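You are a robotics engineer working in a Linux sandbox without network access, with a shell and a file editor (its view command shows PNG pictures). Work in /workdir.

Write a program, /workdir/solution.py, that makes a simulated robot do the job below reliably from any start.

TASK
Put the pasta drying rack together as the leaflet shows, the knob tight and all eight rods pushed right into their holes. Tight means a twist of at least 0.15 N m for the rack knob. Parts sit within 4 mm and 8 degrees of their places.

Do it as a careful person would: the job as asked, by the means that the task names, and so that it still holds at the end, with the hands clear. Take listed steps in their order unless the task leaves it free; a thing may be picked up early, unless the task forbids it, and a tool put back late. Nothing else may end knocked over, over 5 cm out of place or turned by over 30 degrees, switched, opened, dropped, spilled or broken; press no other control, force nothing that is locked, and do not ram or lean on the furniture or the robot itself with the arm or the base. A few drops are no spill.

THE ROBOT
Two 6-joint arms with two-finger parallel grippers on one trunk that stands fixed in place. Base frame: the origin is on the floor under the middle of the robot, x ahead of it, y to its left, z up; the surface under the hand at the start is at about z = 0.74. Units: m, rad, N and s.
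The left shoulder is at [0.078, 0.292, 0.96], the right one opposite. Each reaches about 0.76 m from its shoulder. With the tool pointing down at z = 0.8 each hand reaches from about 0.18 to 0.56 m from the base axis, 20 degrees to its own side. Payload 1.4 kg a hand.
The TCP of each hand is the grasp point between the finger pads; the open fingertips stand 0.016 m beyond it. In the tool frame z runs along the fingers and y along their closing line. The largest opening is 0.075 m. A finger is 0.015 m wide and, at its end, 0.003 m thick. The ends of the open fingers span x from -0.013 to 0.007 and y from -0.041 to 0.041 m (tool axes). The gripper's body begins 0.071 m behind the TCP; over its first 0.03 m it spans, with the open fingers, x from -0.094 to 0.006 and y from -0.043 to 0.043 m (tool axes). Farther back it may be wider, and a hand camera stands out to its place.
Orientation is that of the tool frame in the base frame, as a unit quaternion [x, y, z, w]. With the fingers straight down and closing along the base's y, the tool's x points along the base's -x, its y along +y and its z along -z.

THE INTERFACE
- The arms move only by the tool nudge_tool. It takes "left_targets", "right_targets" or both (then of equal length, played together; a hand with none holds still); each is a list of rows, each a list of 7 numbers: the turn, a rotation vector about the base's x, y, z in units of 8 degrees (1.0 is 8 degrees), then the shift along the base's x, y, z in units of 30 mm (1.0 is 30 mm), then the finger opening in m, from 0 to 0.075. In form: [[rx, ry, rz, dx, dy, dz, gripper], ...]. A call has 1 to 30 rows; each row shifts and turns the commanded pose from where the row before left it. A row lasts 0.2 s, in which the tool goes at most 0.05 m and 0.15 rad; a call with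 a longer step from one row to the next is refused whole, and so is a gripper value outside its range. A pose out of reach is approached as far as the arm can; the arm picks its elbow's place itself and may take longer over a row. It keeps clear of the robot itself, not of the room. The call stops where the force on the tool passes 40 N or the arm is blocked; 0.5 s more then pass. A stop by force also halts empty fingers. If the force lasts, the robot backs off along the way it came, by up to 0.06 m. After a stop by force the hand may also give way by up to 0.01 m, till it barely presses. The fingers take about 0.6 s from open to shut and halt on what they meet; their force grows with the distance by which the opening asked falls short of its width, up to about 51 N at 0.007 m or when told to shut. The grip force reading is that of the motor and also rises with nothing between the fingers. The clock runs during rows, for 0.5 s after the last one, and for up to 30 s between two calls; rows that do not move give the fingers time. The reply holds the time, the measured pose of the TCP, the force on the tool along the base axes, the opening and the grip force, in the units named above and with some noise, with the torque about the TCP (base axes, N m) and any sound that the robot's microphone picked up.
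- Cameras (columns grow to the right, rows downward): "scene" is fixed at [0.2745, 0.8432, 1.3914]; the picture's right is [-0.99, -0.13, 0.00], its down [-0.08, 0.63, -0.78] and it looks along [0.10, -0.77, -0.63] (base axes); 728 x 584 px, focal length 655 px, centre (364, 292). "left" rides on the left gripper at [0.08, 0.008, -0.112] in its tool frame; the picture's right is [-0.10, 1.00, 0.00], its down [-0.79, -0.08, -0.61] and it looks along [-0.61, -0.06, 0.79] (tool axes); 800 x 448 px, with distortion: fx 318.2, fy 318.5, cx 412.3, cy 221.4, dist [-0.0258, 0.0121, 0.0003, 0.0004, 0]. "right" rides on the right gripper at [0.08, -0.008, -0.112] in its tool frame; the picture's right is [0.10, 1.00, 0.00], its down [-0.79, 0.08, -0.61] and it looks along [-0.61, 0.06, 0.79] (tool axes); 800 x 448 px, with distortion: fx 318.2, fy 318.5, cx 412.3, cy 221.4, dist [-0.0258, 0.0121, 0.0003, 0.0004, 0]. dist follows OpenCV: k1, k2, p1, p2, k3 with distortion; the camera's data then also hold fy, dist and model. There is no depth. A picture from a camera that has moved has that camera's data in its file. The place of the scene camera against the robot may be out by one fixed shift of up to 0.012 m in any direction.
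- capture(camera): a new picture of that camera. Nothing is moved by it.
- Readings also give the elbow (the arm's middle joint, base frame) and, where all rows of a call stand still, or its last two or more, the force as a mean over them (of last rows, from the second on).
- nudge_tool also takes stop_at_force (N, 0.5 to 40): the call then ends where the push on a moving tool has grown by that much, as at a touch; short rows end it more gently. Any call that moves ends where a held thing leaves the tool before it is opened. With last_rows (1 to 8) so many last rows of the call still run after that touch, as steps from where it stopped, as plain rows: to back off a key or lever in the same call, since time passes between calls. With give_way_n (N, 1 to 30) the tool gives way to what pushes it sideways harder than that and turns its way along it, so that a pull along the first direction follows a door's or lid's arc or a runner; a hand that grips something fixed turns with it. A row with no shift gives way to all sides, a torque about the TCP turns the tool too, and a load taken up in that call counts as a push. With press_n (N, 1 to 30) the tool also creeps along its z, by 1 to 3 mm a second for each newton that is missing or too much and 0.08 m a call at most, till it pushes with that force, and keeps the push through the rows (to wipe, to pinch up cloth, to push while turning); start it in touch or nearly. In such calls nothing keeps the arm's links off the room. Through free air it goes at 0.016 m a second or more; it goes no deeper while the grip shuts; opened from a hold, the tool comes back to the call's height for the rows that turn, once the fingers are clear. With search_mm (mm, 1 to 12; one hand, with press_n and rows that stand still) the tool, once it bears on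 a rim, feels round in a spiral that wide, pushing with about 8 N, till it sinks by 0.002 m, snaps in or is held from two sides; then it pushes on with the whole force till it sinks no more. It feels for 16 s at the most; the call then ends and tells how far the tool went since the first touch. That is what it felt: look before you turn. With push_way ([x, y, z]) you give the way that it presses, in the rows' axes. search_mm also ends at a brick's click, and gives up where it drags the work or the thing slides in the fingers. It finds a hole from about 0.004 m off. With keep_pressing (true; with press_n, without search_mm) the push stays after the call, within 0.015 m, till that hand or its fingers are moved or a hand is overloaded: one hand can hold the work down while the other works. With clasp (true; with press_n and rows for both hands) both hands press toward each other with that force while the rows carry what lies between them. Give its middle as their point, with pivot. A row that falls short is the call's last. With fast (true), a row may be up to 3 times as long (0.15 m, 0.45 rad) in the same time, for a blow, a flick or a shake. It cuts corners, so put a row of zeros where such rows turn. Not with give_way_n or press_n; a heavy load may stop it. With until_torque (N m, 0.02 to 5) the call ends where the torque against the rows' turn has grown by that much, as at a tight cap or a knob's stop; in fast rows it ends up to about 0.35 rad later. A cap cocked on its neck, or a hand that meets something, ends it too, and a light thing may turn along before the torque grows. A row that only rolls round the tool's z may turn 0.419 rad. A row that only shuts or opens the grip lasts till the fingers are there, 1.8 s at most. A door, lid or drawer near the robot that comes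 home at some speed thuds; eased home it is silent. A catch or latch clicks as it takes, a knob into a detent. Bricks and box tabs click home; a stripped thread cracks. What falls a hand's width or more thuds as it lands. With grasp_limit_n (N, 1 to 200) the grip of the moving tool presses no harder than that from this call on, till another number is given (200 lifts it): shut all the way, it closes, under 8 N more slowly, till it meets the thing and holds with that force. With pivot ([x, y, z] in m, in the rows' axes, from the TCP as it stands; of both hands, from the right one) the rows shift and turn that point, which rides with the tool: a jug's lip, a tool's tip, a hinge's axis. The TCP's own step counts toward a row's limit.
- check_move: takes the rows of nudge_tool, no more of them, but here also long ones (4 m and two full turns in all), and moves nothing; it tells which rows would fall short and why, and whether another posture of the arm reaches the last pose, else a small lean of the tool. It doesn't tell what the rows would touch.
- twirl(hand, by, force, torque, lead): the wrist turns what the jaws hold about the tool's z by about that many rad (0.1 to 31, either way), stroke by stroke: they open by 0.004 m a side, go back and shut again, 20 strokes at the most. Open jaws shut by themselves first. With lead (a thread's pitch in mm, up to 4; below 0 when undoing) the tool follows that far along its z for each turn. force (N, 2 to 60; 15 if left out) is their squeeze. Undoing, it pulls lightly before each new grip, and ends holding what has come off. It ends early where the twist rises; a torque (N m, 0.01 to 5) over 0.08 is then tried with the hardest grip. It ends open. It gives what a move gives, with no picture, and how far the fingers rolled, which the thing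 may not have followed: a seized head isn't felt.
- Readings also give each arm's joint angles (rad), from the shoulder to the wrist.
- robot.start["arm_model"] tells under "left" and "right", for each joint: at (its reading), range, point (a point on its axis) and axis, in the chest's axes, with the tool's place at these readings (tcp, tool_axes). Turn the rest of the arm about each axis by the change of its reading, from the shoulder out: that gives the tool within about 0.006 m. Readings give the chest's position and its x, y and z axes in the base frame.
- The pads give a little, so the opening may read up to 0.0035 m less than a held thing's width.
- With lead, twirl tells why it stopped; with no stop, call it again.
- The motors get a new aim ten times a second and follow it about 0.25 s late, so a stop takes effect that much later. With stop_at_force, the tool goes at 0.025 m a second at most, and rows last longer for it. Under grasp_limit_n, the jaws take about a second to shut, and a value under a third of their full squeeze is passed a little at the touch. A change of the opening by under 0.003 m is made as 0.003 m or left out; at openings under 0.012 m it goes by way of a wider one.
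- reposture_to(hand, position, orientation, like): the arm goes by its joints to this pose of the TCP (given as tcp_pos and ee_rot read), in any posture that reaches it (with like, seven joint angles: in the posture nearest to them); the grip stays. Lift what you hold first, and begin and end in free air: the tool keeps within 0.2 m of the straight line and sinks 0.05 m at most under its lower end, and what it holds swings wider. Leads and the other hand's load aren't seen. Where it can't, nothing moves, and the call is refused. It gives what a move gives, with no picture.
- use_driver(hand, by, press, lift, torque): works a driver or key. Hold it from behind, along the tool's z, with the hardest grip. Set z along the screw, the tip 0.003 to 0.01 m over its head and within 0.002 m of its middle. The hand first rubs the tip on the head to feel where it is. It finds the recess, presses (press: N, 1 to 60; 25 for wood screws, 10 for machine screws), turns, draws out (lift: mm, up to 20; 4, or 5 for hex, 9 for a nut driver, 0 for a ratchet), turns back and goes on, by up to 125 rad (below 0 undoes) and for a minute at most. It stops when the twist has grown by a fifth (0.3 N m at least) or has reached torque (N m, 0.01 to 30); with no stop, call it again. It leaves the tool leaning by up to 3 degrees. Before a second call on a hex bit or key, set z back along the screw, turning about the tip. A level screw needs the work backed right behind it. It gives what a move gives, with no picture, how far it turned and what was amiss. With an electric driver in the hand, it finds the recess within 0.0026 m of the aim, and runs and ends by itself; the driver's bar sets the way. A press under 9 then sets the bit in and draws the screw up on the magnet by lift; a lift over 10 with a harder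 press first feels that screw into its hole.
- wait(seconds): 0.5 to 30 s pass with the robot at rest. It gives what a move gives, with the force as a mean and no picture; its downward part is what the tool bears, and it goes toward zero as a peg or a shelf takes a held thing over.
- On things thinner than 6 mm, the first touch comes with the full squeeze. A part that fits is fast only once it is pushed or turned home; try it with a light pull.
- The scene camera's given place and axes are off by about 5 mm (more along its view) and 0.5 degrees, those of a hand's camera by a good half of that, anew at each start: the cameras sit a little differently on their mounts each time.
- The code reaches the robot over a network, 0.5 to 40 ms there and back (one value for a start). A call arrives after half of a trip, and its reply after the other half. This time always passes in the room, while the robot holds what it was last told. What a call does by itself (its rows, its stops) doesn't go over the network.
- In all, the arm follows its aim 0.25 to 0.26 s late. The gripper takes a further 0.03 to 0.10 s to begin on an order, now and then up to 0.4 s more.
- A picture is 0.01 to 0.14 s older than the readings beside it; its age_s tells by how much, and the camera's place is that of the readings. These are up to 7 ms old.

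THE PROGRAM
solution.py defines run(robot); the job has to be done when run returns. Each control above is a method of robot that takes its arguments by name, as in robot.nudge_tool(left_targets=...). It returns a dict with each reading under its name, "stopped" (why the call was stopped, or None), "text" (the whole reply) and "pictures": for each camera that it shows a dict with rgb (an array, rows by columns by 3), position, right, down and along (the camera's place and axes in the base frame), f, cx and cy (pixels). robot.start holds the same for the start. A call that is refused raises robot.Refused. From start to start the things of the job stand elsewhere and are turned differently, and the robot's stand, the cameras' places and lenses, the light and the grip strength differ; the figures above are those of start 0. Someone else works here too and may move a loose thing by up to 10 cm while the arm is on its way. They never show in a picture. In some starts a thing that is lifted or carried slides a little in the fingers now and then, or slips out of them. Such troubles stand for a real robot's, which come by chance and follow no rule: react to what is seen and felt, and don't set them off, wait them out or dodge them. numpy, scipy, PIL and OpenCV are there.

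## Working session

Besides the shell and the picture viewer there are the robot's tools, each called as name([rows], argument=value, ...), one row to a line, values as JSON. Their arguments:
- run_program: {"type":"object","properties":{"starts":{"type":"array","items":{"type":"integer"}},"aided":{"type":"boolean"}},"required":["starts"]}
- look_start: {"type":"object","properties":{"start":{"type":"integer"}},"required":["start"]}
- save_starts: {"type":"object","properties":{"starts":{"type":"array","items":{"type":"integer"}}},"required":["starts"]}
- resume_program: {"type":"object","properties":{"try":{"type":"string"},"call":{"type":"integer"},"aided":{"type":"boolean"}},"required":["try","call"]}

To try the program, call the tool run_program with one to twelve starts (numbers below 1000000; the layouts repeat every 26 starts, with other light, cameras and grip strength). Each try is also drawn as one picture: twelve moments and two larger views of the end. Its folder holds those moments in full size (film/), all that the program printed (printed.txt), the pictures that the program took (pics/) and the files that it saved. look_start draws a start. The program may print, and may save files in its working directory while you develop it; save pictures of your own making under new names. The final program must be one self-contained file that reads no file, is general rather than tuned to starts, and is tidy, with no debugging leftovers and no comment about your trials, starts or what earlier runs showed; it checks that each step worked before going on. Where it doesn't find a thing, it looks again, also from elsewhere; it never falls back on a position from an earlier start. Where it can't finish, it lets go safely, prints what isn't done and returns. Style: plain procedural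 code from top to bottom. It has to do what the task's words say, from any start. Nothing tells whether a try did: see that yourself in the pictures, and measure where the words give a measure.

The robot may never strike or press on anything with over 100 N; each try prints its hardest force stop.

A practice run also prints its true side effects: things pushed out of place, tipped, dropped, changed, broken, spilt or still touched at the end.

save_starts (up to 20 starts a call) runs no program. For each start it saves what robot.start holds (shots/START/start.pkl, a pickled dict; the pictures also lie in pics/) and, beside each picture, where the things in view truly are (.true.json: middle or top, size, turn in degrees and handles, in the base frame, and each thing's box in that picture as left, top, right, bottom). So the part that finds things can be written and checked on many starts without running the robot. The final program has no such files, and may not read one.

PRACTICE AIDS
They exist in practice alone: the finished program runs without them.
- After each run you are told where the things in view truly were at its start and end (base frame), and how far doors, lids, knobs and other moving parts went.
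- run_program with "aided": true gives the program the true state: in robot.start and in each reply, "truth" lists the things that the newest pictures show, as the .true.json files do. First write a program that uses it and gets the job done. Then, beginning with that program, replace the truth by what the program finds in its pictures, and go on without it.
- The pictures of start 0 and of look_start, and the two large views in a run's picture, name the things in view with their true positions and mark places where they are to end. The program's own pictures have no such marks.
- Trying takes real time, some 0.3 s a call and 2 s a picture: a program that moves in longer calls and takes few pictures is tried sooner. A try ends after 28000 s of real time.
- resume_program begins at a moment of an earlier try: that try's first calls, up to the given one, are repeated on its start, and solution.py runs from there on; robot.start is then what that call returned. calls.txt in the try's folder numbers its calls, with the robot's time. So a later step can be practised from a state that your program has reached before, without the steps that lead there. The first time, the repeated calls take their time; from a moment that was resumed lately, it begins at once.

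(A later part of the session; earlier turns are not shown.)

```bash
cd /workdir; cat src/motion.py; cat src/dev.py
```

```text
# ---------------------------------------------------------------- moving soft, rubbing joints

FRICTION = np.array([4.0, 11.0, 7.5, 5.5, 6.0, 4.7]) * 1e-3
JOINT_STEP = np.array([0.12, 0.14, 0.16, 0.14, 0.15, 0.2])
LEVER = np.array([0.55, 0.6, 0.45, 0.3, 0.2, 0.15])
MASS = {LOWER: 0.14, UPPER: 0.14, POST: 0.08, RED: 0.05, GREEN: 0.05, SPACER: 0.015, KNOB: 0.015}
AIM_LOST = np.diag([0.015] * 3 + [0.05] * 3) ** 2
ARMS_APART = 0.02
OPEN = 0.075


class Setback(Exception):
    """A step did not go as planned."""


def read_joints(reply, hand):
    """The joint readings, sharpened with the more finely given place of the TCP."""
    q = np.delete(np.array(reply[hand + "_joint angles"], float), 2)
    J = jacobian(hand, q)[:3]
    return q + J.T @ np.linalg.solve(J @ J.T + 0.06 * np.eye(3), reply[hand + "_tcp_pos"] - forward(hand, q)[:3, 3])


def begin(robot):
    start = robot.start
    WORLD.update({"robot": robot, "P": np.zeros((SIZE, SIZE)), "table tint": {}, "rests": [], "leaflet": None, "table": (0, -1, 1), "site": None,
                  "rack": [], "tight": False, "pair": {}, "chosen": {}, "holes": {}, "home": set(), "inspected": False,
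                  "failures": 0, "chance": np.random.default_rng(1)})
    THINGS.clear()
    for hand in SIDE:
        q = read_joints(start, hand)
        ARMS[hand] = {"q": q, "aim": forward(hand, q), "errors": ARM_ERRORS.copy(), "way": np.zeros(6), "load": np.zeros(6), "push": np.zeros(6),
                      "friction": FRICTION.copy(), "droop": np.zeros(6),
                      "lag doubt": np.diag(np.concatenate([0.25 * FRICTION, np.full(6, 0.002), np.full(6, 0.004)]) ** 2),
                      "width": start[hand + "_grip_width"], "opening": OPEN,
                      "mount": inv(forward(hand, q)) @ stated_pose(start["pictures"][hand])}
        WORLD["P"][SLOT[hand], SLOT[hand]] = arm_doubt(hand)
    put("scene", stated_pose(start["pictures"]["scene"]), [0.008] * 3 + [0.008] * 3)


def ask(control, **arguments):
    """Calls one of the robot's controls and takes in the readings of its reply."""
    reply = getattr(WORLD["robot"], control)(**arguments)
    for hand in SIDE:
        note_joints(hand, read_joints(reply, hand))
        ARMS[hand]["width"] = reply[hand + "_grip_width"]
    return reply


def carried(hand):
    return [name for name in THINGS if carrier(name) == hand]


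def load_torque(hand, q, push):
    """The torque on the joints from what the hand carries, and from its push on the world: a force and a moment at the TCP."""
    torque = -jacobian(hand, q).T @ push
    for name in carried(hand):
        if THINGS[name]["parent"] == hand:
            torque -= 9.81 * MASS.get(name, 0.007) * jacobian(hand, q, THINGS[name]["T"][:3, 3])[2]
    return torque


def play(aims, **options):
    """Sends each hand's commanded poses, a row each; returns the last reply."""
    count = max(len(poses) for poses in aims.values())
    rows = {}
    for hand, poses in aims.items():
        poses = [ARMS[hand]["aim"]] + poses + poses[-1:] * (count - len(poses))
        rows[hand] = [np.roll(step_between(A, B), 3) / np.repeat([np.radians(8), 0.03], 3) for A, B in zip(poses, poses[1:])]
    pieces = [int(max(max(np.linalg.norm(r[i][:3]) / 1.07, np.linalg.norm(r[i][3:]) / 1.66) for r in rows.values())) + 1 for i in range(count)]
    rows = {hand: [[*map(float, row / n), ARMS[hand]["opening"]] for row, n in zip(rows[hand], pieces) for _ in range(n)] for hand in rows}
    for first in range(0, sum(pieces), 30):
        reply = ask("nudge_tool", **{hand + "_targets": rows[hand][first:first + 30] for hand in rows}, **options)
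        if "out of reach" in reply["text"]:
            reply["stopped"] = reply["stopped"] or "an arm fell short"
        if reply["stopped"]:
            for hand in SIDE:
                lose_aim(hand)
            return reply
    for hand in aims:
        ARMS[hand]["aim"] = aims[hand][-1]
    return reply


def lose_aim(hand):
    """After the robot has set the commanded pose by itself, it is taken to lie where the tool is."""
    ARMS[hand]["aim"] = forward(hand, ARMS[hand]["q"])
    ARMS[hand]["lag doubt"][12:, 12:] += AIM_LOST


def joint_lag(hand):
    """How far each joint is commanded beyond where it is."""
    arm = ARMS[hand]
    return np.linalg.solve(jacobian(hand, true_joints(hand)), step_between(forward(hand, arm["q"]), arm["aim"]))


def pull_on(hand):
    """How far each joint is pulled towards slipping, from -1 to 1."""
    arm = ARMS[hand]
    return np.clip((joint_lag(hand) - arm["droop"] + load_torque(hand, true_joints(hand), arm["push"]) / STIFFNESS) / arm["friction"], -1, 1)


def leading_aims(hand, Q, push):
    """Commanded poses that lead the wanted joint angles by droop, load and friction, while the push changes to a new one.

    Also gives how each joint is last pulled."""
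    arm, last, pull, aims = ARMS[hand], true_joints(hand), pull_on(hand), []
    for q, reading, wrench in zip(Q, readings_for(hand, Q), np.linspace(arm["push"], push, len(Q) + 1)[1:]):
        pull = np.clip(pull + (q - last) / 0.001, -1, 1)
        lead = arm["droop"] + arm["friction"] * pull - load_torque(hand, q, wrench) / STIFFNESS
        aims.append(displaced(forward(hand, reading), jacobian(hand, q) @ lead))
        last = q
    return aims, pull


def learn_lag(hand, pull, steps):
    """Refines the joints' friction and droop, and the commanded pose itself, from where a move through free air has ended."""
    arm = ARMS[hand]
    way, P = np.abs(steps).sum(0), arm["lag doubt"]
    keep = np.repeat([1, np.exp(-way.sum()), 1], 6)
    fresh = np.concatenate([0.1 * FRICTION * min(way.sum(), 1), np.sqrt(1 - keep[6:12] ** 2) * [2, 3, 4, 4, 2, 2] * 1e-3, np.full(6, 1e-4)])
    P = P * np.outer(keep, keep) + np.diag(fresh ** 2)
    guess = keep * np.concatenate([arm["friction"], arm["droop"], np.zeros(6)])
    used = (np.abs(pull) == 1) & (way > 0.0015)
    J = jacobian(hand, true_joints(hand))
    H, weakest = np.hstack([np.diag(pull), np.eye(6), np.linalg.inv(J)])[used], np.linalg.svd(J)[2][-1, used]
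    noise = np.eye(len(H)) * (0.0013 + 0.04 * np.abs(steps[-2:]).max()) ** 2 + 0.007 ** 2 * np.outer(weakest, weakest)
    miss = (joint_lag(hand) + arm["load"] / STIFFNESS)[used] - H @ guess
    if miss @ np.linalg.solve(H @ P @ H.T + noise, miss) > 60:
        P[12:, 12:] += AIM_LOST
    gain = np.linalg.solve(H @ P @ H.T + noise, H @ P).T
    guess = guess + gain @ miss
    arm.update({"friction": np.clip(guess[:6], 0.4 * FRICTION, 2.2 * FRICTION), "droop": guess[6:12],
                "aim": displaced(arm["aim"], -guess[12:]), "lag doubt": P - gain @ H @ P})


def follow(paths, free=True, pushes=None, fingers_first=False, **options):
    """Leads each hand along rows of joint angles, at whose end it pushes as given. A stop that was not asked for is a setback."""
    starts = {hand: true_joints(hand) for hand in paths}
    pushes = pushes or dict.fromkeys(paths, np.zeros(6))
    led = {hand: leading_aims(hand, Q, pushes[hand]) for hand, Q in paths.items()}
    reply = play({hand: [ARMS[hand]["aim"]] * fingers_first + aims for hand, (aims, _) in led.items()}, **options)
    for hand, Q in paths.items():
        push = np.zeros(6) if reply["stopped"] else pushes[hand]
        ARMS[hand].update(push=push, load=load_torque(hand, ARMS[hand]["q"], push))
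        if free and not reply["stopped"]:
            learn_lag(hand, led[hand][1], np.diff([starts[hand], *Q], axis=0))
    if reply["stopped"] and not options:
        raise Setback("a move was stopped: %s" % reply["stopped"])
    return reply


def timed(hand, Q, pace=1.0):
    """Rows along a line of joint angles that start and end gently, and over which the joints' errors change slowly."""
    poses = forward(hand, Q)
    steps = np.array([step_between(A, B) for A, B in zip(poses, poses[1:])])
    effort = np.max([np.linalg.norm(steps[:, :3], axis=1) / 0.04, np.linalg.norm(steps[:, 3:], axis=1) / 0.125,
                     np.abs(np.diff(Q, axis=0) / JOINT_STEP).max(1)], 0) / pace
    effort = np.maximum(effort, np.abs(np.diff(Q - readings_for(hand, Q), axis=0)).max(1) / 0.014) + 1e-6
    along = np.concatenate([[0], np.cumsum(effort)])
    count = int(np.ceil(along[-1] + 1.4))
    steps = np.minimum(1, np.minimum(0.45 * np.arange(1, count + 1), 0.28 * np.arange(count, 0, -1)))
    return np.column_stack([np.interp(np.cumsum(steps) / steps.sum() * along[-1], along, column) for column in np.transpose(Q)])


def reached(hand, poses):
    """The joint angles for poses of the tool."""
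    Q, room = joints_for(hand, np.asarray(poses))
    if room.min() < 0.012:
        raise Setback("a pose lies out of the %s arm's reach" % hand)
    return Q


def rows_through(hand, poses, pace):
    return timed(hand, np.vstack([true_joints(hand), reached(hand, poses)]), pace)


def straight_rows(hand, T, pace):
    A = tool_pose(hand)
    step = step_between(A, T)
    count = int(np.linalg.norm(step / np.repeat([0.012, 0.08], 3))) + 1
    return rows_through(hand, [displaced(A, step * (i + 1) / count) for i in range(count)], pace)


def go_straight(hand, T, pace=0.5, free=True):
    return follow({hand: straight_rows(hand, T, pace)}, free)


def fine_step(hand, T, point, weights):
    """The joint step that best brings the tool to T, seeing that every joint that moves lands a little off, more so if it turns back.

    The point is in the tool frame; the weights turn its miss, and that of the tool's turn, into shares of what is allowed."""
    miss = weights @ step_between(tool_pose(hand) @ pose(point), T @ pose(point))
    J = weights @ jacobian(hand, true_joints(hand), point)
    best, pull = (miss @ miss, np.zeros(6)), pull_on(hand)
    for used in list(product((False, True), repeat=6))[1:]:
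        K, step = J[:, list(used)], np.zeros(6)
        step[list(used)] = np.linalg.solve(K.T @ K + 50 * np.eye(K.shape[1]), K.T @ miss)
        landing = np.multiply(used, 0.0008 + 0.08 * ARMS[hand]["friction"] * np.abs(np.sign(step) - pull))
        cost = np.sum((J @ step - miss) ** 2) + np.sum((J * landing) ** 2)
        if cost < best[0] and np.abs(step[list(used)]).min() > 0.002:
            best = (cost, step)
    return np.linalg.norm(miss), best[1]


def allowing(across, along, angle, way=UP):
    """Weights for a miss across and along a way, and for a miss in the turn."""
    return block_diag((np.eye(3) - np.outer(way, way)) / across + np.outer(way, way) / along, np.eye(3) / angle)


def settle(aims, tries=2):
    """Corrects each hand that is farther from its aim (pose, point, weights) than is allowed."""
    for _ in range(tries):
        steps = {hand: fine_step(hand, *aim) for hand, aim in aims.items()}
        paths = {hand: timed(hand, true_joints(hand) + [0 * step, step], 0.5) if miss > 12 else [true_joints(hand) + step]
                 for hand, (miss, step) in steps.items() if miss > 1 and step.any()}
        if paths:
            follow(paths)


def grip(hand, opening):
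    """Opens or shuts the fingers where they are."""
    ARMS[hand]["opening"] = opening
    play({hand: [ARMS[hand]["aim"]]})


# ---------------------------------------------------------------- keeping clear of things

def fixture_boxes():
    """The leaflet and the rods' rests, each a plate with two ridges."""
    boxes = [] if WORLD["leaflet"] is None else [(WORLD["leaflet"], np.array([0.055, 0.23, 0.16]))]
    for rest in WORLD["rests"]:
        boxes.append((rest @ pose([0, 0, 0.003]), np.array([0.06, 0.09, 0.003])))
        boxes += [(rest @ pose([x, 0, 0.01]), np.array([0.006, 0.088, 0.01])) for x in (-0.046, 0.046)]
    return boxes


def obstacles(skip=()):
    return [box for name in known() if name not in skip for box in part_boxes(name, where(name))] + fixture_boxes()


def balls_of(name, T):
    return np.column_stack([apply(T, SHAPES[name]["balls"][:, :3]), SHAPES[name]["balls"][:, 3]])


def load_balls(hand):
    return np.vstack([NO_BALLS] + [balls_of(name, inv(tool_pose(hand)) @ where(name)) for name in carried(hand)])


def arm_gaps(hand, centres, radii, other):
    """For each set of an arm's balls, the gap to the other arm at its rows of joint angles."""
    others, sizes = arm_balls(OTHER[hand], np.asarray(other), ARMS[OTHER[hand]]["width"])
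    apart = (cdist(centres.reshape(-1, 3), others.reshape(-1, 3)) - np.tile(sizes, len(others))).min(1)
    return (apart.reshape(len(centres), -1) - radii).min(1) - ARMS_APART


def gaps(hand, Q, width, boxes, extra=NO_BALLS, other=()):
    """For each set of joint angles, the least gap (up to 0.05 m) between the arm with extra balls and the table, the trunk,
    the boxes and the other arm at its rows of joint angles. The arm's bulk keeps farther off than the fingers do."""
    Q = np.asarray(Q)
    centres, radii = arm_balls(hand, Q.reshape(-1, 6), width, extra)
    radii = radii + np.where(radii > 0.0185, 0.005, 0)
    front = FINGER_BALLS + len(PALM) + len(extra) + 3
    gap = (np.minimum(box_distance(centres, boxes), centres[..., 2] - TABLE) - radii).min(1)
    gap = np.minimum(gap, (box_distance(centres[:, :front], TRUNK_BOXES) - radii[:front]).min(1))
    if len(other):
        gap = np.minimum(gap, arm_gaps(hand, centres, radii, other))
    return np.minimum(gap, 0.05).reshape(Q.shape[:-1])


def joint_line(vias):
    pieces = [np.linspace(a, b, int(np.abs(b - a) @ LEVER / 0.03) + 2)[1:] for a, b in zip(vias, vias[1:])]
    return np.vstack([vias[0]] + pieces)


def route(hand, goal, margin=0.03):
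    """A line of joint angles from where the arm is to the goal that keeps clear of everything."""
    start, chance = true_joints(hand), WORLD["chance"]
    around = max(ARMS[hand]["width"], ARMS[hand]["opening"]), obstacles(carried(hand)), load_balls(hand), [true_joints(OTHER[hand])]
    ends = gaps(hand, [start, goal], *around)
    low, high = np.minimum(LOW + [0.2, 0.2, 1.2, 0.2, 0.2, 0.2], np.minimum(start, goal)), np.maximum(HIGH - 0.2, np.maximum(start, goal))

    def shortfall(vias):
        Q = joint_line([start] + vias + [goal])
        tools = forward(hand, Q)[:, :3, 3]
        need = np.minimum(*[end - 0.002 + 0.25 * np.linalg.norm(tools - tools[i], axis=1) for i, end in ((0, ends[0]), (-1, ends[1]))])
        lack = np.minimum(need, margin) - gaps(hand, Q, *around)
        return 60 * max(lack.max(), 0) + 0.1 * np.abs(np.diff(Q, axis=0)).max(1).sum(), lack.max(), vias

    def raised(q, up, back):
        T = forward(hand, q)
        T = shifted(T, up * UP - back * unit((T[:3, 3] - arm_base(hand)) * [1, 1, 0]))
        return np.clip(solve_arm(hand, T)[0], low, high)

    best = shortfall([])
    for attempt in range(260):
        if best[1] <= 0 and (not best[2] or attempt >= 10) or best[1] < 0.3 * margin and attempt >= 100:
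            break
        if attempt < 10 or attempt % 3 == 0 or not best[2]:
            up, back = chance.uniform(0, 0.04 + 0.03 * min(attempt, 8), 2), chance.uniform(-0.02, 0.03 * min(attempt, 8), 2)
            f = chance.uniform(0, 0.4)
            vias = [raised(start + f * (goal - start), up[0], back[0]), raised(goal + f * (start - goal), up[1], back[1])]
        else:
            vias = [np.clip(q + chance.normal(0, chance.choice([0.06, 0.15, 0.4]), 6) * chance.integers(0, 2, 6), low, high) for q in best[2]]
        best = min(best, shortfall(vias), key=lambda b: b[0])
    if best[1] > 0.7 * margin:
        raise Setback("the %s arm finds no clear way" % hand)
    return joint_line([start] + best[2] + [goal])


def travel(hand, T):
    follow({hand: timed(hand, route(hand, reached(hand, T)))})


def back_off(hands, distance=0.05):
    """Draws the hands back along their fingers, as far as they can reach."""
    paths = {}
    for hand in hands:
        poses = np.array([backed(tool_pose(hand), d) for d in np.arange(distance, 0, -0.01)[::-1]])
        poses = poses[np.minimum.accumulate(joints_for(hand, poses)[1]) > 0.012]
        paths[hand] = rows_through(hand, poses, 0.5) if len(poses) else [true_joints(hand)]
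    follow(paths)


def stand_back(hand):
    T = pose([0.3, 0.42 * SIDE[hand], 1.0], tool_axes(0.2 * SIDE[hand], 0.25))
    if np.linalg.norm(tool_pose(hand)[:3, 3] - T[:3, 3]) > 0.03:
        travel(hand, T)


# ================================================================ development only
import pickle, time, os, sys, json, traceback
np.set_printoptions(precision=2, suppress=True, linewidth=200)
DEV = {"calls": 0, "t": 0.0, "pics": 0, "log": None, "t0": time.time()}
SHORT = {LOWER: "LO", UPPER: "UP", POST: "PO", RED: "RE", SPACER: "SP", GREEN: "GR", KNOB: "KN", **{r: "r%d" % (i + 1) for i, r in enumerate(RODS)}}


def log(*a):
    if DEV["log"] is None:
        DEV["log"] = open("log.txt", "w")
    DEV["log"].write("[%d %.0fs|%.0f] " % (DEV["calls"], DEV["t"], time.time() - DEV["t0"]) + " ".join(map(str, a)) + "\n"); DEV["log"].flush()


_print = print
def print(*a):
    log("PRINT", *a); _print("[%d]" % DEV["calls"], *a)
    if sys.exc_info()[0]: log("AT", " < ".join(f.name for f in traceback.extract_tb(sys.exc_info()[2])[::-1] if f.name != "g"))


def show(T):
    return "%s %s" % ((T[:3, 3] * 1e3).round(1), np.degrees(turn_vector(T)).round(1))


class Counted:
    def __init__(self, robot):
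        self.robot, self.start, self.Refused = robot, robot.start, robot.Refused

    def __getattr__(self, name):
        def call(**kw):
            reply = getattr(self.robot, name)(**kw)
            DEV["calls"] += 1
            DEV["t"] = reply.get("t", DEV["t"])
            DEV["reply"] = reply
            if "truth" in reply:
                DEV["truth"] = reply["truth"]
                if name == "capture":
                    open("truth.jsonl", "a").write(json.dumps([DEV["calls"], reply["truth"]]) + "\n")
            if reply.get("stopped"):
                log("STOPPED", name, reply["stopped"])
            extra = [l for l in reply["text"].split("\n") if not l.startswith(("t:", "left_", "right_", "chest", "left joints", "right joints"))]
            if extra and name != "capture":
                log("TEXT", name, " | ".join(extra)[:400])
            return reply
        return call


def overlay(pic, names, tag):
    im = cv2.resize(pic["rgb"], None, fx=1.5, fy=1.5, interpolation=cv2.INTER_CUBIC)
    for S in view_of(pic, names).values():
        for u, v in S["uv"]:
            cv2.circle(im, (int(round((u * 1.5 + .25) * 4)), int(round((v * 1.5 + .25) * 4))), 4, (0, 255, 255), -1, cv2.LINE_AA, 2)
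    os.makedirs("ov", exist_ok=True)
    cv2.imwrite("ov/%03d_%s%s.jpg" % (DEV["calls"], pic["camera"], tag), im[..., ::-1], [cv2.IMWRITE_JPEG_QUALITY, 85])


def checkpoint(tag=""):
    os.makedirs("ck", exist_ok=True)
    start = {"pictures": {c: {k: (v if k != "rgb" else np.zeros(v.shape[:2] + (0,))) for k, v in p.items()} for c, p in WORLD["robot"].start["pictures"].items()}}
    pickle.dump((ARMS, THINGS, {k: v for k, v in WORLD.items() if k != "robot"}, start), open("ck/%03d%s.pkl" % (DEV["calls"], tag), "wb"))


def resume(robot, path):
    arms, things, world, start = pickle.load(open(path, "rb"))
    begin(robot) if "left" in robot.start.get("pictures", {}) else None
    ARMS.update(arms); THINGS.clear(); THINGS.update(things); WORLD.update(world)
    WORLD["robot"] = robot
    robot.start = start
    DEV["calls"] = int(os.path.basename(path).split("_")[0].split(".")[0])


def held_note():
    out = []
    for hand in SIDE:
        for n in carried(hand):
            if n in SEAT and SEAT[n][0] in WORLD["rack"] and off_seat(n)[0] < 0.02:
                s = step_between(nearest_turn(n, seat(n)), where(n))
                out.append("%s %s %s" % (SHORT[n], (1e3 * s[:3]).round(1), np.degrees(s[3:]).round(1)))
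            if n in RODS and hand in WORLD["pair"] and np.linalg.norm(tip_in(n, WORLD["pair"][hand])) < 0.04:
                out.append("%s %s" % (SHORT[n], (1e3 * tip_in(n, WORLD["pair"][hand])).round(1)))
    return " ".join(out)


_measure = measure
def measure(pic, names, need=0.62):
    if not os.path.exists("ck/%03d_m.pkl" % DEV["calls"]): checkpoint("_m")
    before = {n: inv(camera_state(pic)[0]) @ where(n) for n in names}
    scores = _measure(pic, names, need)
    C = inv(camera_state(pic)[0])
    log("  see", pic["camera"], " ".join("%s %.2f/%.1f" % (SHORT[n], s, 1e3 * np.linalg.norm((C @ where(n) - before[n])[:3, 3])) for n, s in scores.items()), "|", held_note())
    overlay(pic, known(), "")
    return scores


_follow = follow
def follow(paths, free=True, pushes=None, fingers_first=False, **options):
    if time.time() - DEV["t0"] > DEV.get("limit", 3500) + 100:
        log("ABORT"); raise Abort()
    reply = _follow(paths, free, pushes, fingers_first, **options)
    if not free or held_note():
        log("  move", *["%s miss %s F%s M%.2f w%.1f" % (h, (1e3 * (tool_pose(h) - stand_pose(h) @ forward(h, Q[-1]))[:3, 3]).round(1), reply[h + "_wrist_force"], reply[h + "_moment"][2], 1e3 * ARMS[h]["width"]) for h, Q in paths.items()], "|", held_note())
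    return reply


def brief(a):
    if isinstance(a, str): return SHORT.get(a, a)
    if isinstance(a, np.ndarray) and a.shape == (4, 4): return show(a)
    if isinstance(a, (float, bool, tuple)) or isinstance(a, np.ndarray) and a.size <= 6: return str(a)
    return ""


def logged(name, after=None):
    f = globals()[name]
    def g(*a, **k):
        if not after: log(name.upper(), *map(brief, a))
        r = f(*a, **k)
        if after: log(" ", name, after(r, *a))
        return r
    globals()[name] = g


for _n in "survey pick take_hold set_down move_aside draw_in make_way fit_on tighten turn_rack push_pair retake_rod inspect get_clear join_rack forget give_up".split(): logged(_n)
logged("choose_site", lambda r: show(WORLD["site"]) + str(WORLD["table"]) + "".join("\n    %s trim %s off %s" % (h, 1e3 * ARMS[h]["errors"][TRIM], 1e3 * ARMS[h]["errors"][OFFSET]) for h in SIDE))
logged("check_knob", lambda r, h: round(r * 1e3, 1))
logged("search_in_hand", lambda r, p, n, s: (r, show(THINGS[n]["T"])))
logged("check_rods", lambda r, c, rods: [(SHORT[rod], (1e3 * tip_in(rod, hole)).round(1).tolist()) for hole, rod in WORLD["holes"].items() if rod in rods])
logged("seated", lambda r, n: (SHORT[n], r, np.round(np.multiply(off_seat(n), [1e3, 1e3, 57]), 1).tolist()))
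logged("enter", lambda r, n, T: SHORT[n] + " " + show(T))
logged("grip", lambda r, h, o: "%s %.1f" % (h, 1e3 * ARMS[h]["width"]))

class Abort(Exception): pass


_next_step = next_step
def next_step():
    checkpoint(); log("STEP")
    if time.time() - DEV["t0"] > DEV.get("limit", 3500) or WORLD["failures"] > DEV.get("fails", 4):
        log("ABORT"); raise Abort()
    _next_step()


def run(robot):
    robot = Counted(robot)
    try:
        DEV["t0"] = time.time()
        if RESUME: resume(robot, "/workdir/runs/" + [r for r in RESUME.replace("/workdir/runs/", "").split(",") if r.split("/")[0].split("_")[1] == os.getcwd().split("_")[-1]][0])
        else: begin(robot)
        work(robot)
        log("END"); checkpoint()
        if "truth" in DEV: picture("scene")
    except Abort:
        if "truth" in DEV: picture("scene")
    except Exception:
        log(traceback.format_exc()); raise
```

```bash
cd /workdir; cat src/handling.py; cat src/x2.py
```

```text
# ---------------------------------------------------------------- choosing how to hold a part and where to put it

STACK = [LOWER, UPPER, POST, RED, SPACER, GREEN, KNOB]
WIDTH = {LOWER: 0.04, UPPER: 0.04, POST: 0.026, RED: 0.0586, GREEN: 0.0586, SPACER: 0.028, KNOB: 0.031, **dict.fromkeys(RODS, 0.01)}
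SEAT = {UPPER: (LOWER, pose(R=rz(np.pi / 2))), POST: (UPPER, pose([0, 0, 0.014 - POST_SHOULDER])),
        RED: (POST, pose([0, 0, POST_COLLAR + 0.012])), SPACER: (POST, pose([0, 0, POST_COLLAR + 0.041])),
        GREEN: (POST, pose([0, 0, POST_COLLAR + 0.07], rz(np.pi / 4))), KNOB: (POST, pose([0, 0, POST_COLLAR + 0.098]))}
HOVER = {LOWER: 0.035, UPPER: 0.034, POST: 0.046, RED: 0.111, SPACER: 0.087, GREEN: 0.053, KNOB: 0.029}
LIFT = 0.035 * UP
FOOT_RADIUS, HOLE_DEPTH = 0.122, 0.019


@lru_cache(maxsize=None)
def symmetries(name):
    """The turns after which a part looks the same."""
    count = 2 if name in (LOWER, UPPER) else 36 if name in RODS + [KNOB] else 4
    turns = rz(2 * np.pi * np.arange(count) / count)
    return pose(R=np.vstack([turns, turns @ rx(np.pi)]) if name in RODS + [RED, SPACER, GREEN] else turns)


def nearest_turn(name, T):
    """Of the poses in which a part looks as it does in T, the one nearest to how it lies."""
    poses, R = T @ symmetries(name), where(name)[:3, :3]
    T = poses[(poses[:, :3, :3] * R).sum((1, 2)).argmax()]
    return T @ pose(R=rz(yaw_of(T[:3, :3].T @ R))) if name in RODS + [KNOB] else T


def approach_opening(name):
    return min(OPEN, WIDTH[name] + 0.02)


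@lru_cache(maxsize=None)
def grasps(name):
    """The tool's poses in a part's frame at which the part can be held, and their costs.

    A spot gives a point on the part as it lies, how far the TCP stays short of it, the tool's heading and a cost."""
    height, R = lying(name)[0][:2]
    if name in (LOWER, UPPER):
        spots = [(-0.042, 0, 0, 0, 0), (0.042, 0, 0, 0, 0), (-0.065, 0, 0, 0, 1), (-0.085, -0.002, 0.004, 0, 3)]
        leans, best = range(-14, 57, 7), 21
    elif name == POST:
        spots = [(x, 0, 0, heading, abs(x) * 12) for x in (-0.06, -0.03, -0.012, 0.005, 0.022) for heading in (0, np.pi)]
        leans, best = range(-30, 51, 5), -10
    elif name in RODS:
        spots = [(-0.023, 0, 0.008, 0, 0), (-0.023, 0, 0.011, 0, 0.4), (-0.023, 0.002, 0.013, 0, 1.5)]
        leans, best = range(0, 56, 5), 20
    else:
        x, z = {SPACER: (-0.006, 0.006), KNOB: (0, 0.005)}.get(name, (-0.018, 0.003))
        spots = [(0, 0.003 * (name == KNOB), 0, 0, 0), (0.6 * x, 0.6 * z, 0.006, 0, 0.6), (x, z, 0.011, 0, 2)]
        leans, best = [*range(-50, -8, 14), *range(-8, 61, 4), *range(70, 150, 10)], 44
    found, balls = [], hand_balls(approach_opening(name))
    for (x, z, short, heading, cost), lean in product(spots, np.radians(leans)):
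        G = backed(pose([x, 0, z], tool_axes(heading, lean)), short)
        tip = G[2, 3] - 0.016 * np.cos(lean) - 0.006 * abs(np.sin(lean))
        G = pose(R=R.T) @ shifted(G, max(0.0035 - height - tip, 0) * UP)
        if (box_distance(apply(G, balls[:, :3]), part_boxes(name, np.eye(4))) - balls[:, 3]).min() > 0.002:
            found.append((G, cost + min(((np.degrees(lean) - best) / (14 if name in RODS else 30)) ** 2, 5)))
    return tuple(np.array(column) for column in zip(*found))


def hold_costs(hand, opening, T, way, boxes, lenient=False):
    """The cost of holding something at each of the tool's poses: the hand comes or goes along its fingers, and moves with it along a way."""
    costs = np.full(T.shape[:-2], np.inf)
    usable = (T[..., 2, 2] < 0.4) & (solve_arm(hand, T)[1] > -0.25)
    if usable.any():
        T = T[usable]
        Q, room = joints_for(hand, np.stack([T, backed(T, 0.025), backed(T, 0.055), shifted(T, way / 2), shifted(T, way)], 1))
        room, gap = room.min(1), np.full(len(T), -1.0)
        inside = room > (0.018 if lenient else 0.035)
        if inside.any():
            gap[inside] = gaps(hand, Q[inside], opening, boxes).min(1)
        strain = 0.006 / np.maximum(room, 0.03) ** 2 + 0.3 * (Q[:, 0, 4] - np.pi / 2) ** 2 + 1.5 * T[:, 2, 1] ** 2
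        costs[usable] = np.where(gap > (-0.002 if lenient else 0.001), strain + 400 * np.maximum(0.003 - gap, 0), np.inf)
    return costs


def grasp_costs(hand, name, poses, way, boxes, among=slice(None)):
    """For each grasp, the least cost of holding a part at one of the poses, and that pose."""
    costs = hold_costs(hand, approach_opening(name), poses[:, None] @ grasps(name)[0][among], way, boxes)
    return costs.min(0), poses[costs.argmin(0)]


def pick_costs(hand, name, boxes):
    """For each grasp, the cost of taking a part from where it lies, and its pose for that. Setbacks make the choice vary."""
    costs, poses = grasp_costs(hand, name, where(name) @ symmetries(name), way_out(name), boxes)
    return costs + grasps(name)[1] + WORLD["chance"].uniform(0, 0.7 * WORLD["failures"], len(costs)), poses


def can_take(name, boxes):
    return any(np.isfinite(pick_costs(hand, name, boxes)[0]).any() for hand in SIDE)


def loose():
    """The parts that lie about."""
    return [name for name in known() if not THINGS[name]["parent"] and name not in WORLD["rack"]]


def seat(name):
    """The pose in which a part belongs: on the part under it or, before that one is in place, over the site."""
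    if name == LOWER:
        return WORLD["site"]
    under, T = SEAT[name]
    return (where(under) if under in WORLD["rack"] else seat(under)) @ T


def hole_pose(hole, depth):
    """The pose of a rod whose tip is so deep in a hole; a hole is a hub and the number of its side."""
    hub, side = hole
    return where(hub) @ pose(R=rz(side * np.pi / 2)) @ pose([HUB_HALF - depth + ROD_HALF, 0, 0], ry(-np.pi / 2))


def way_out(name):
    """The straight move that takes a part clear of what it lies on or sits in."""
    T = where(name)
    if name in SEAT and WORLD["rack"]:
        off = T[:3, 3] - seat(name)[:3, 3]
        if np.hypot(off[0], off[1]) < 0.015 and abs(T[2, 2]) > 0.9:
            return max(HOVER[name] - off[2], 0.005) * UP
    if name in RODS and RED in WORLD["rack"] and T[2, 3] > TABLE + 0.12:
        off = (T[:3, 3] - where(RED)[:3, 3]) * [1, 1, 0]
        return np.clip(0.12 - np.linalg.norm(off), 0.005, 0.04) * unit(off)
    return LIFT


def spot_job(name, T):
    """A job names a part's goals, the way back from them, what stands about, and the hands that may do it."""
    return {"goals": T @ symmetries(name), "way": LIFT, "boxes": obstacles([name]), "hands": list(SIDE)}


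def rod_job(name, hand, skip=()):
    """The job of taking a rod to the hand's next hole; the hand keeps to its side of the rack."""
    T = hole_pose(WORLD["pair"][hand], HOLE_DEPTH)
    middle = pose(where(RED)[:3, 3] + 0.2 * UP, T[:3, :3]), np.array([0.25, 0.12, 0.022])
    return {"goals": T @ symmetries(name)[:36], "way": -0.044 * T[:3, 2], "boxes": obstacles([name, *skip]) + [middle], "hands": [hand]}


def job_of(name, skip=()):
    """The job of taking a part to where it belongs, among the things as they will stand by then."""
    if name in RODS:
        hands = [hand for hand, rod in WORLD["chosen"].items() if rod == name]
        return rod_job(name, hands[0], skip) if hands else dict(spot_job(name, where(name)), hands=[])
    before = [part for part in STACK[:STACK.index(name)] if part not in WORLD["rack"]]
    boxes = obstacles([name, *before, *skip]) + [box for part in before for box in part_boxes(part, seat(part))]
    return {"goals": seat(name) @ symmetries(name), "way": HOVER[name] * UP, "boxes": boxes, "hands": list(SIDE)}


def goal_costs(hand, name, job):
    return grasp_costs(hand, name, job["goals"], job["way"], job["boxes"])[0]


def tool_for(name, T):
    """The tool's pose at which the part that it holds lies at T."""
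    return T @ inv(THINGS[name]["T"])


def held_cost(name, job):
    """The cost of taking a part to a goal as it is held, and that goal."""
    costs = hold_costs(carrier(name), approach_opening(name), tool_for(name, job["goals"]), job["way"], job["boxes"], True)
    return costs.min() if carrier(name) in job["hands"] else np.inf, job["goals"][costs.argmin()]


def plan_transfer(name, job):
    """The best way to take a part from where it lies to a goal: the cost, the hand, the grasp and the part's pose for it."""
    plans = []
    for hand in job["hands"]:
        costs, poses = pick_costs(hand, name, job["boxes"])
        costs = costs + goal_costs(hand, name, job)
        plans.append((costs.min(), hand, grasps(name)[0][costs.argmin()], poses[costs.argmin()]))
    return min(plans, key=lambda plan: plan[0])


def foot_boxes(count=2):
    """The foot at its site, as a cross or, with more bars, as the circle in which it turns."""
    return [box for k in range(count) for box in part_boxes(LOWER, WORLD["site"] @ pose(R=rz(k * np.pi / count)))]


def clearance(name, poses, boxes):
    """How far a part at each of the poses would be from the boxes."""
    balls = SHAPES[name]["balls"]
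    return (box_distance(balls[:, :3] @ poses[..., :3, :3].swapaxes(-1, -2) + poses[..., None, :3, 3], boxes) - balls[:, 3]).min(-1)


def free_places(name, keep_off):
    """Poses in which a part could be put down clear of everything and of the rack's site, each with a cost, the best first."""
    edge, low, high = WORLD["table"]
    ways = lying(name)[name in RODS:] if name in RODS or abs(where(name)[2, 2]) < 0.8 else lying(name)[:1]
    chance, places = WORLD["chance"], []
    for number, (height, R, length, _, period) in enumerate(ways):
        spots = chance.uniform([max(edge + 0.03, 0.24), low, TABLE + height], [0.68, high, TABLE + height], (5000, 3))
        yaws = chance.uniform(0, period, len(spots))
        poses = pose(spots, rz(yaws) @ R)
        gap = clearance(name, poses, obstacles([name]) + foot_boxes(12 if name in RODS else 2) + keep_off)
        reach = length * np.abs(rz(yaws)[:, :2, 0])
        beyond = np.maximum(edge + reach[:, 0] - spots[:, 0], np.maximum(low - spots[:, 1], spots[:, 1] - high) + reach[:, 1])
        costs = 2 * np.linalg.norm(spots - where(name)[:3, 3], axis=1) + 40 * np.maximum(0.04 - gap, 0) + 30 * np.maximum(beyond + 0.02, 0)
        places += [(costs[i] + 0.5 * number, poses[i]) for i in np.flatnonzero((gap > 0.014) & (beyond < 0.025))]
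    return sorted(places, key=lambda place: place[0])


def plan_detour(name, job, keep_off=()):
    """The cost and the pose of a place on the table to which a part can be taken, and from which it can best be taken on to a goal."""
    def leg(T, ends, boxes):
        least = np.inf
        for hand, costs in ends.items():
            among = [i for i in np.argsort(costs)[:16] if np.isfinite(costs[i])]
            if among:
                least = min(least, (grasp_costs(hand, name, T @ symmetries(name), LIFT, boxes, among)[0] + costs[among]).min())
        return least

    boxes = obstacles([name])
    firsts = {hand: pick_costs(hand, name, boxes)[0] for hand in SIDE if not carrier(name)}
    lasts = {hand: np.minimum(goal_costs(hand, name, job), 15) + grasps(name)[1] for hand in job["hands"]}
    floor = min([costs.min() for costs in firsts.values()], default=0.0)
    best, places = (np.inf, None), free_places(name, list(keep_off))
    for cost, T in places[:60] + places[60::max(1, len(places) // 300)]:
        if cost + floor < best[0] - 0.7:
            cost += min(leg(T, lasts, job["boxes"]), 20)
            if cost + floor < best[0]:
                cost += leg(T, firsts, boxes) if firsts else held_cost(name, spot_job(name, T))[0]
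                best = min(best, (cost, T), key=lambda option: option[0])
    return best


def plan_drawing(name):
    """How a part that lies too far off to be taken can be drawn in: the cost, the hand, the tool's pose in the part's frame,
    the way, and whether the fingertips pinch it or press on its top."""
    T, boxes, plans = where(name), obstacles([name]), []
    top = max(TABLE + way[0] for way in lying(name) if TABLE + way[0] < T[2, 3] + 0.002) * 2 - TABLE
    for hand, pinch in product(SIDE, (False, True) if name in (SPACER, KNOB) else (False,)):
        ahead = bearing(hand, T[:3, 3])
        rolls = (0, 15, -15, 30, -30) if pinch else (0, 45, -45, 80, -80, 105, -105)
        heading, lean, roll = np.radians(list(product((0, 20, -20, 40, -40), range(30, 71, 4), rolls))).T
        near = T[:3, :3].T @ -rz(ahead)[:, 0]
        offset = [np.copysign(0.06, near[0]), 0, 0] if name in (LOWER, UPPER) else 0.017 * near * (name in (RED, GREEN))
        point = np.append(apply(T, offset)[:2], top - 0.011 if pinch else top + 0.004)
        tools = backed(pose(point, tool_axes(ahead + heading, lean, roll)), 0.011 if pinch else 0.015)
        for angle, length in product(np.radians((0, 25, -25, 50, -50)), (0.1, 0.07, 0.04)):
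            way = -length * rz(ahead + angle)[:, 0]
            costs = hold_costs(hand, approach_opening(name) if pinch else 0.0, tools, way, boxes)
            room = clearance(name, np.array([shifted(T, f * way) for f in (0.5, 1)]), boxes).min()
            cost = costs.min() + 200 * max(0.012 - room, 0) + 25 * (0.1 - length * np.cos(angle)) + 8 * (name in (SPACER, KNOB) and not pinch)
            plans.append((cost if room > 0 else np.inf, hand, inv(T) @ tools[costs.argmin()], way, pinch))
    return min(plans, key=lambda plan: plan[0])


def in_the_way(name):
    """The nearest loose part without which a part could be taken, or drawn in, and brought to its goal."""
    for other in sorted(set(loose()) - {name}, key=lambda other: clearance(other, where(other), part_boxes(name, where(name))))[:5]:
        job, thing = job_of(name, [other]), THINGS.pop(other)
        free = (any(np.isfinite(goal_costs(hand, name, job)).any() for hand in SIDE)
                and (can_take(name, obstacles([name])) or np.isfinite(plan_drawing(name)[0])))
        THINGS[other] = thing
        if free and can_take(other, obstacles([other])):
            return other
    raise Setback("no hand can get at the %s" % name)


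# ---------------------------------------------------------------- taking, carrying and putting down

def confirm(hand, name):
    """Measures a part from close by."""
    loosen(name, [0.002, 0.002, 0, 0, 0, 0.02])
    score = look(hand, [name])[0]
    if score < AGREES:
        if name in loose() or score < ABSENT and name in RODS + [KNOB]:
            forget(name)
        raise Setback("the %s is not where it was" % name)


def reach_for(hand, name, G, opening):
    """Brings the tool along its fingers to the pose G in a part's frame, after a look at the part."""
    ARMS[hand]["opening"] = opening
    travel(hand, backed(where(name) @ G, 0.055))
    confirm(hand, name)
    T = where(name) @ G
    go_straight(hand, backed(T, 0.02))
    go_straight(hand, T, 0.25)
    settle({hand: (T, np.zeros(3), allowing(0.0015, 0.0015, 0.02))})


def take_hold(hand, name, G):
    reach_for(hand, name, G, approach_opening(name))
    grip(hand, 0.0)
    if abs(ARMS[hand]["width"] - WIDTH[name] + 0.001) > 0.004:
        raise Setback("the fingers have missed the %s" % name)


def take_over(hand, name):
    """From now on a part moves with the hand, whose fingers have squared it."""
    hand_over(name, hand)
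    loosen(name, [0.001, 0.002, 0.001, 0.02, 0.02, 0.03], tool_pose(hand))


def pick(name, job):
    """Takes a part in the way that suits a job best, and lifts it clear."""
    _, hand, G, T = plan_transfer(name, job)
    stand_back(OTHER[hand])
    relabel(name, T)
    way = way_out(name)
    take_hold(hand, name, G)
    take_over(hand, name)
    go_straight(hand, shifted(tool_pose(hand), way), 0.4, way[2] == LIFT[2])
    check_hold(name)


def slipped_out(name):
    return ARMS[carrier(name)]["width"] < 0.5 * WIDTH[name]


def check_hold(name, others=()):
    """Measures how a part lies in the fingers, along with other things; returns how well those agree with the picture."""
    hand = carrier(name)
    if slipped_out(name):
        forget(name)
        raise Setback("the %s has slipped out of the fingers" % name)
    loosen(name, [0.001, 0.0002, 0.001, 0.003, 0.01, 0.003], tool_pose(hand))
    pic = picture(hand)
    scores = compare(pic, [name, *others])
    if scores[0] < 0.75 and search_in_hand(pic, name, scores[0]):
        scores = compare(pic, [name, *others])
    return scores[1:]


def search_in_hand(pic, name, score):
    """Looks for a part that may have slid or turned between the fingers; tells whether a better pose was found."""
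    tool, grasp = tool_pose(pic["camera"]), THINGS[name]["T"]
    tries = [try_place(pic, name, tool @ pose([x, 0, z], ry(angle)) @ grasp, [0.004, 0.004, 0.004, 0.08, 0.08, 0.08])
             for x, z, angle in [(0, 0, a) for a in (0, 0.2, -0.2, 0.4, -0.4)] + [(0.008, 0, 0), (-0.008, 0, 0), (0, 0.008, 0)]]
    best, T = max(tries, key=lambda found: found[0])
    if best > score + 0.08:
        put(name, inv(tool) @ T, [0.002, 0.002, 0.002, 0.03, 0.03, 0.03], pic["camera"])
    return best > score + 0.08


def carry(name, job, others=()):
    """Takes a held part to the start of the way to its goal and checks the hold; returns the goal."""
    goal = held_cost(name, job)[1]
    travel(carrier(name), tool_for(name, shifted(goal, job["way"])))
    check_hold(name, others)
    if np.isinf(held_cost(name, dict(job, goals=goal[None]))[0]):
        raise Setback("the %s has slid too far in the fingers" % name)
    return goal


def let_go(name, parent=None):
    hand = carrier(name)
    grip(hand, approach_opening(name))
    hand_over(name, parent)
    back_off([hand], 0.055)


def set_down(name, T):
    """Puts a held part down on the table."""
    hand = carrier(name)
    stand_back(OTHER[hand])
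    goal = carry(name, spot_job(name, T))
    go_straight(hand, tool_for(name, shifted(goal, 0.008 * UP)), 0.4)
    go_straight(hand, tool_for(name, shifted(goal, -0.001 * UP)), 0.2, False)
    let_go(name)
    enter(name, goal)
    confirm(hand, name)


def move_aside(name, keep_off=()):
    """Puts a part where it is out of the way and well placed for its turn."""
    T = plan_detour(name, job_of(name), keep_off)[1]
    if T is None:
        raise Setback("there is no place to put the %s down" % name)
    move_to(name, T)


def move_to(name, T):
    if not carrier(name):
        pick(name, spot_job(name, T))
    if np.isfinite(held_cost(name, spot_job(name, T))[0]):
        set_down(name, T)


def draw_in(name, hand, G, way, pinch):
    """Draws a part along the table with the fingertips."""
    stand_back(OTHER[hand])
    reach_for(hand, name, G if pinch else pose(0.004 * where(name)[2, :3]) @ G, approach_opening(name) if pinch else 0.0)
    T, push = where(name) @ G, {hand: np.array([0, 0, 0 if pinch else -3.0, 0, 0, 0])}
    if pinch:
        grip(hand, 0.0)
    else:
        follow({hand: reached(hand, [shifted(T, -0.001 * UP)] * 4)}, False, push)
    forget(name)
    follow({hand: straight_rows(hand, shifted(T, way), 0.2)}, False, push)
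    if pinch:
        grip(hand, approach_opening(name))
    else:
        follow({hand: reached(hand, [shifted(T, way + 0.015 * UP)] * 4)}, False)
    back_off([hand], 0.07)
    search_missing(picture(hand), True)


def make_way(name):
    """Draws in a part that cannot be taken where it lies, or moves another one that hinders it."""
    cost, *drawing = (np.inf,) if can_take(name, obstacles([name])) or name in RODS + [POST] else plan_drawing(name)
    if np.isfinite(cost):
        draw_in(name, *drawing)
    else:
        move_aside(in_the_way(name), part_boxes(name, where(name), 0.06) + part_boxes(name, job_of(name)["goals"][0], 0.05))


def fetch(name):
    """Does one step towards having a part in a hand that can take it to its goal."""
    job = job_of(name)
    if carrier(name):
        return move_aside(name)
    direct = plan_transfer(name, job)[0]
    cost, T = plan_detour(name, job) if direct > 5 else (np.inf, None)
    if min(direct, cost) > 40 or not any(np.isfinite(goal_costs(hand, name, job)).any() for hand in job["hands"]):
        make_way(name)
    elif cost + 2 < direct:
        move_to(name, T)
    else:
        pick(name, job)


def ready(name):
    """Whether a part is in a hand that can take it to its goal."""
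    return bool(carrier(name)) and np.isfinite(held_cost(name, job_of(name))[0])

_resume = resume
def resume(robot, path):
    _resume(robot, path)
    for rest, rods in zip(WORLD["rests"], (RODS[:4], RODS[4:])):
        rest[:2, 3] = np.mean([where(rod)[:2, 3] for rod in rods], 0)
DEV["fails"] = 2
DEV["limit"] = 1300
```

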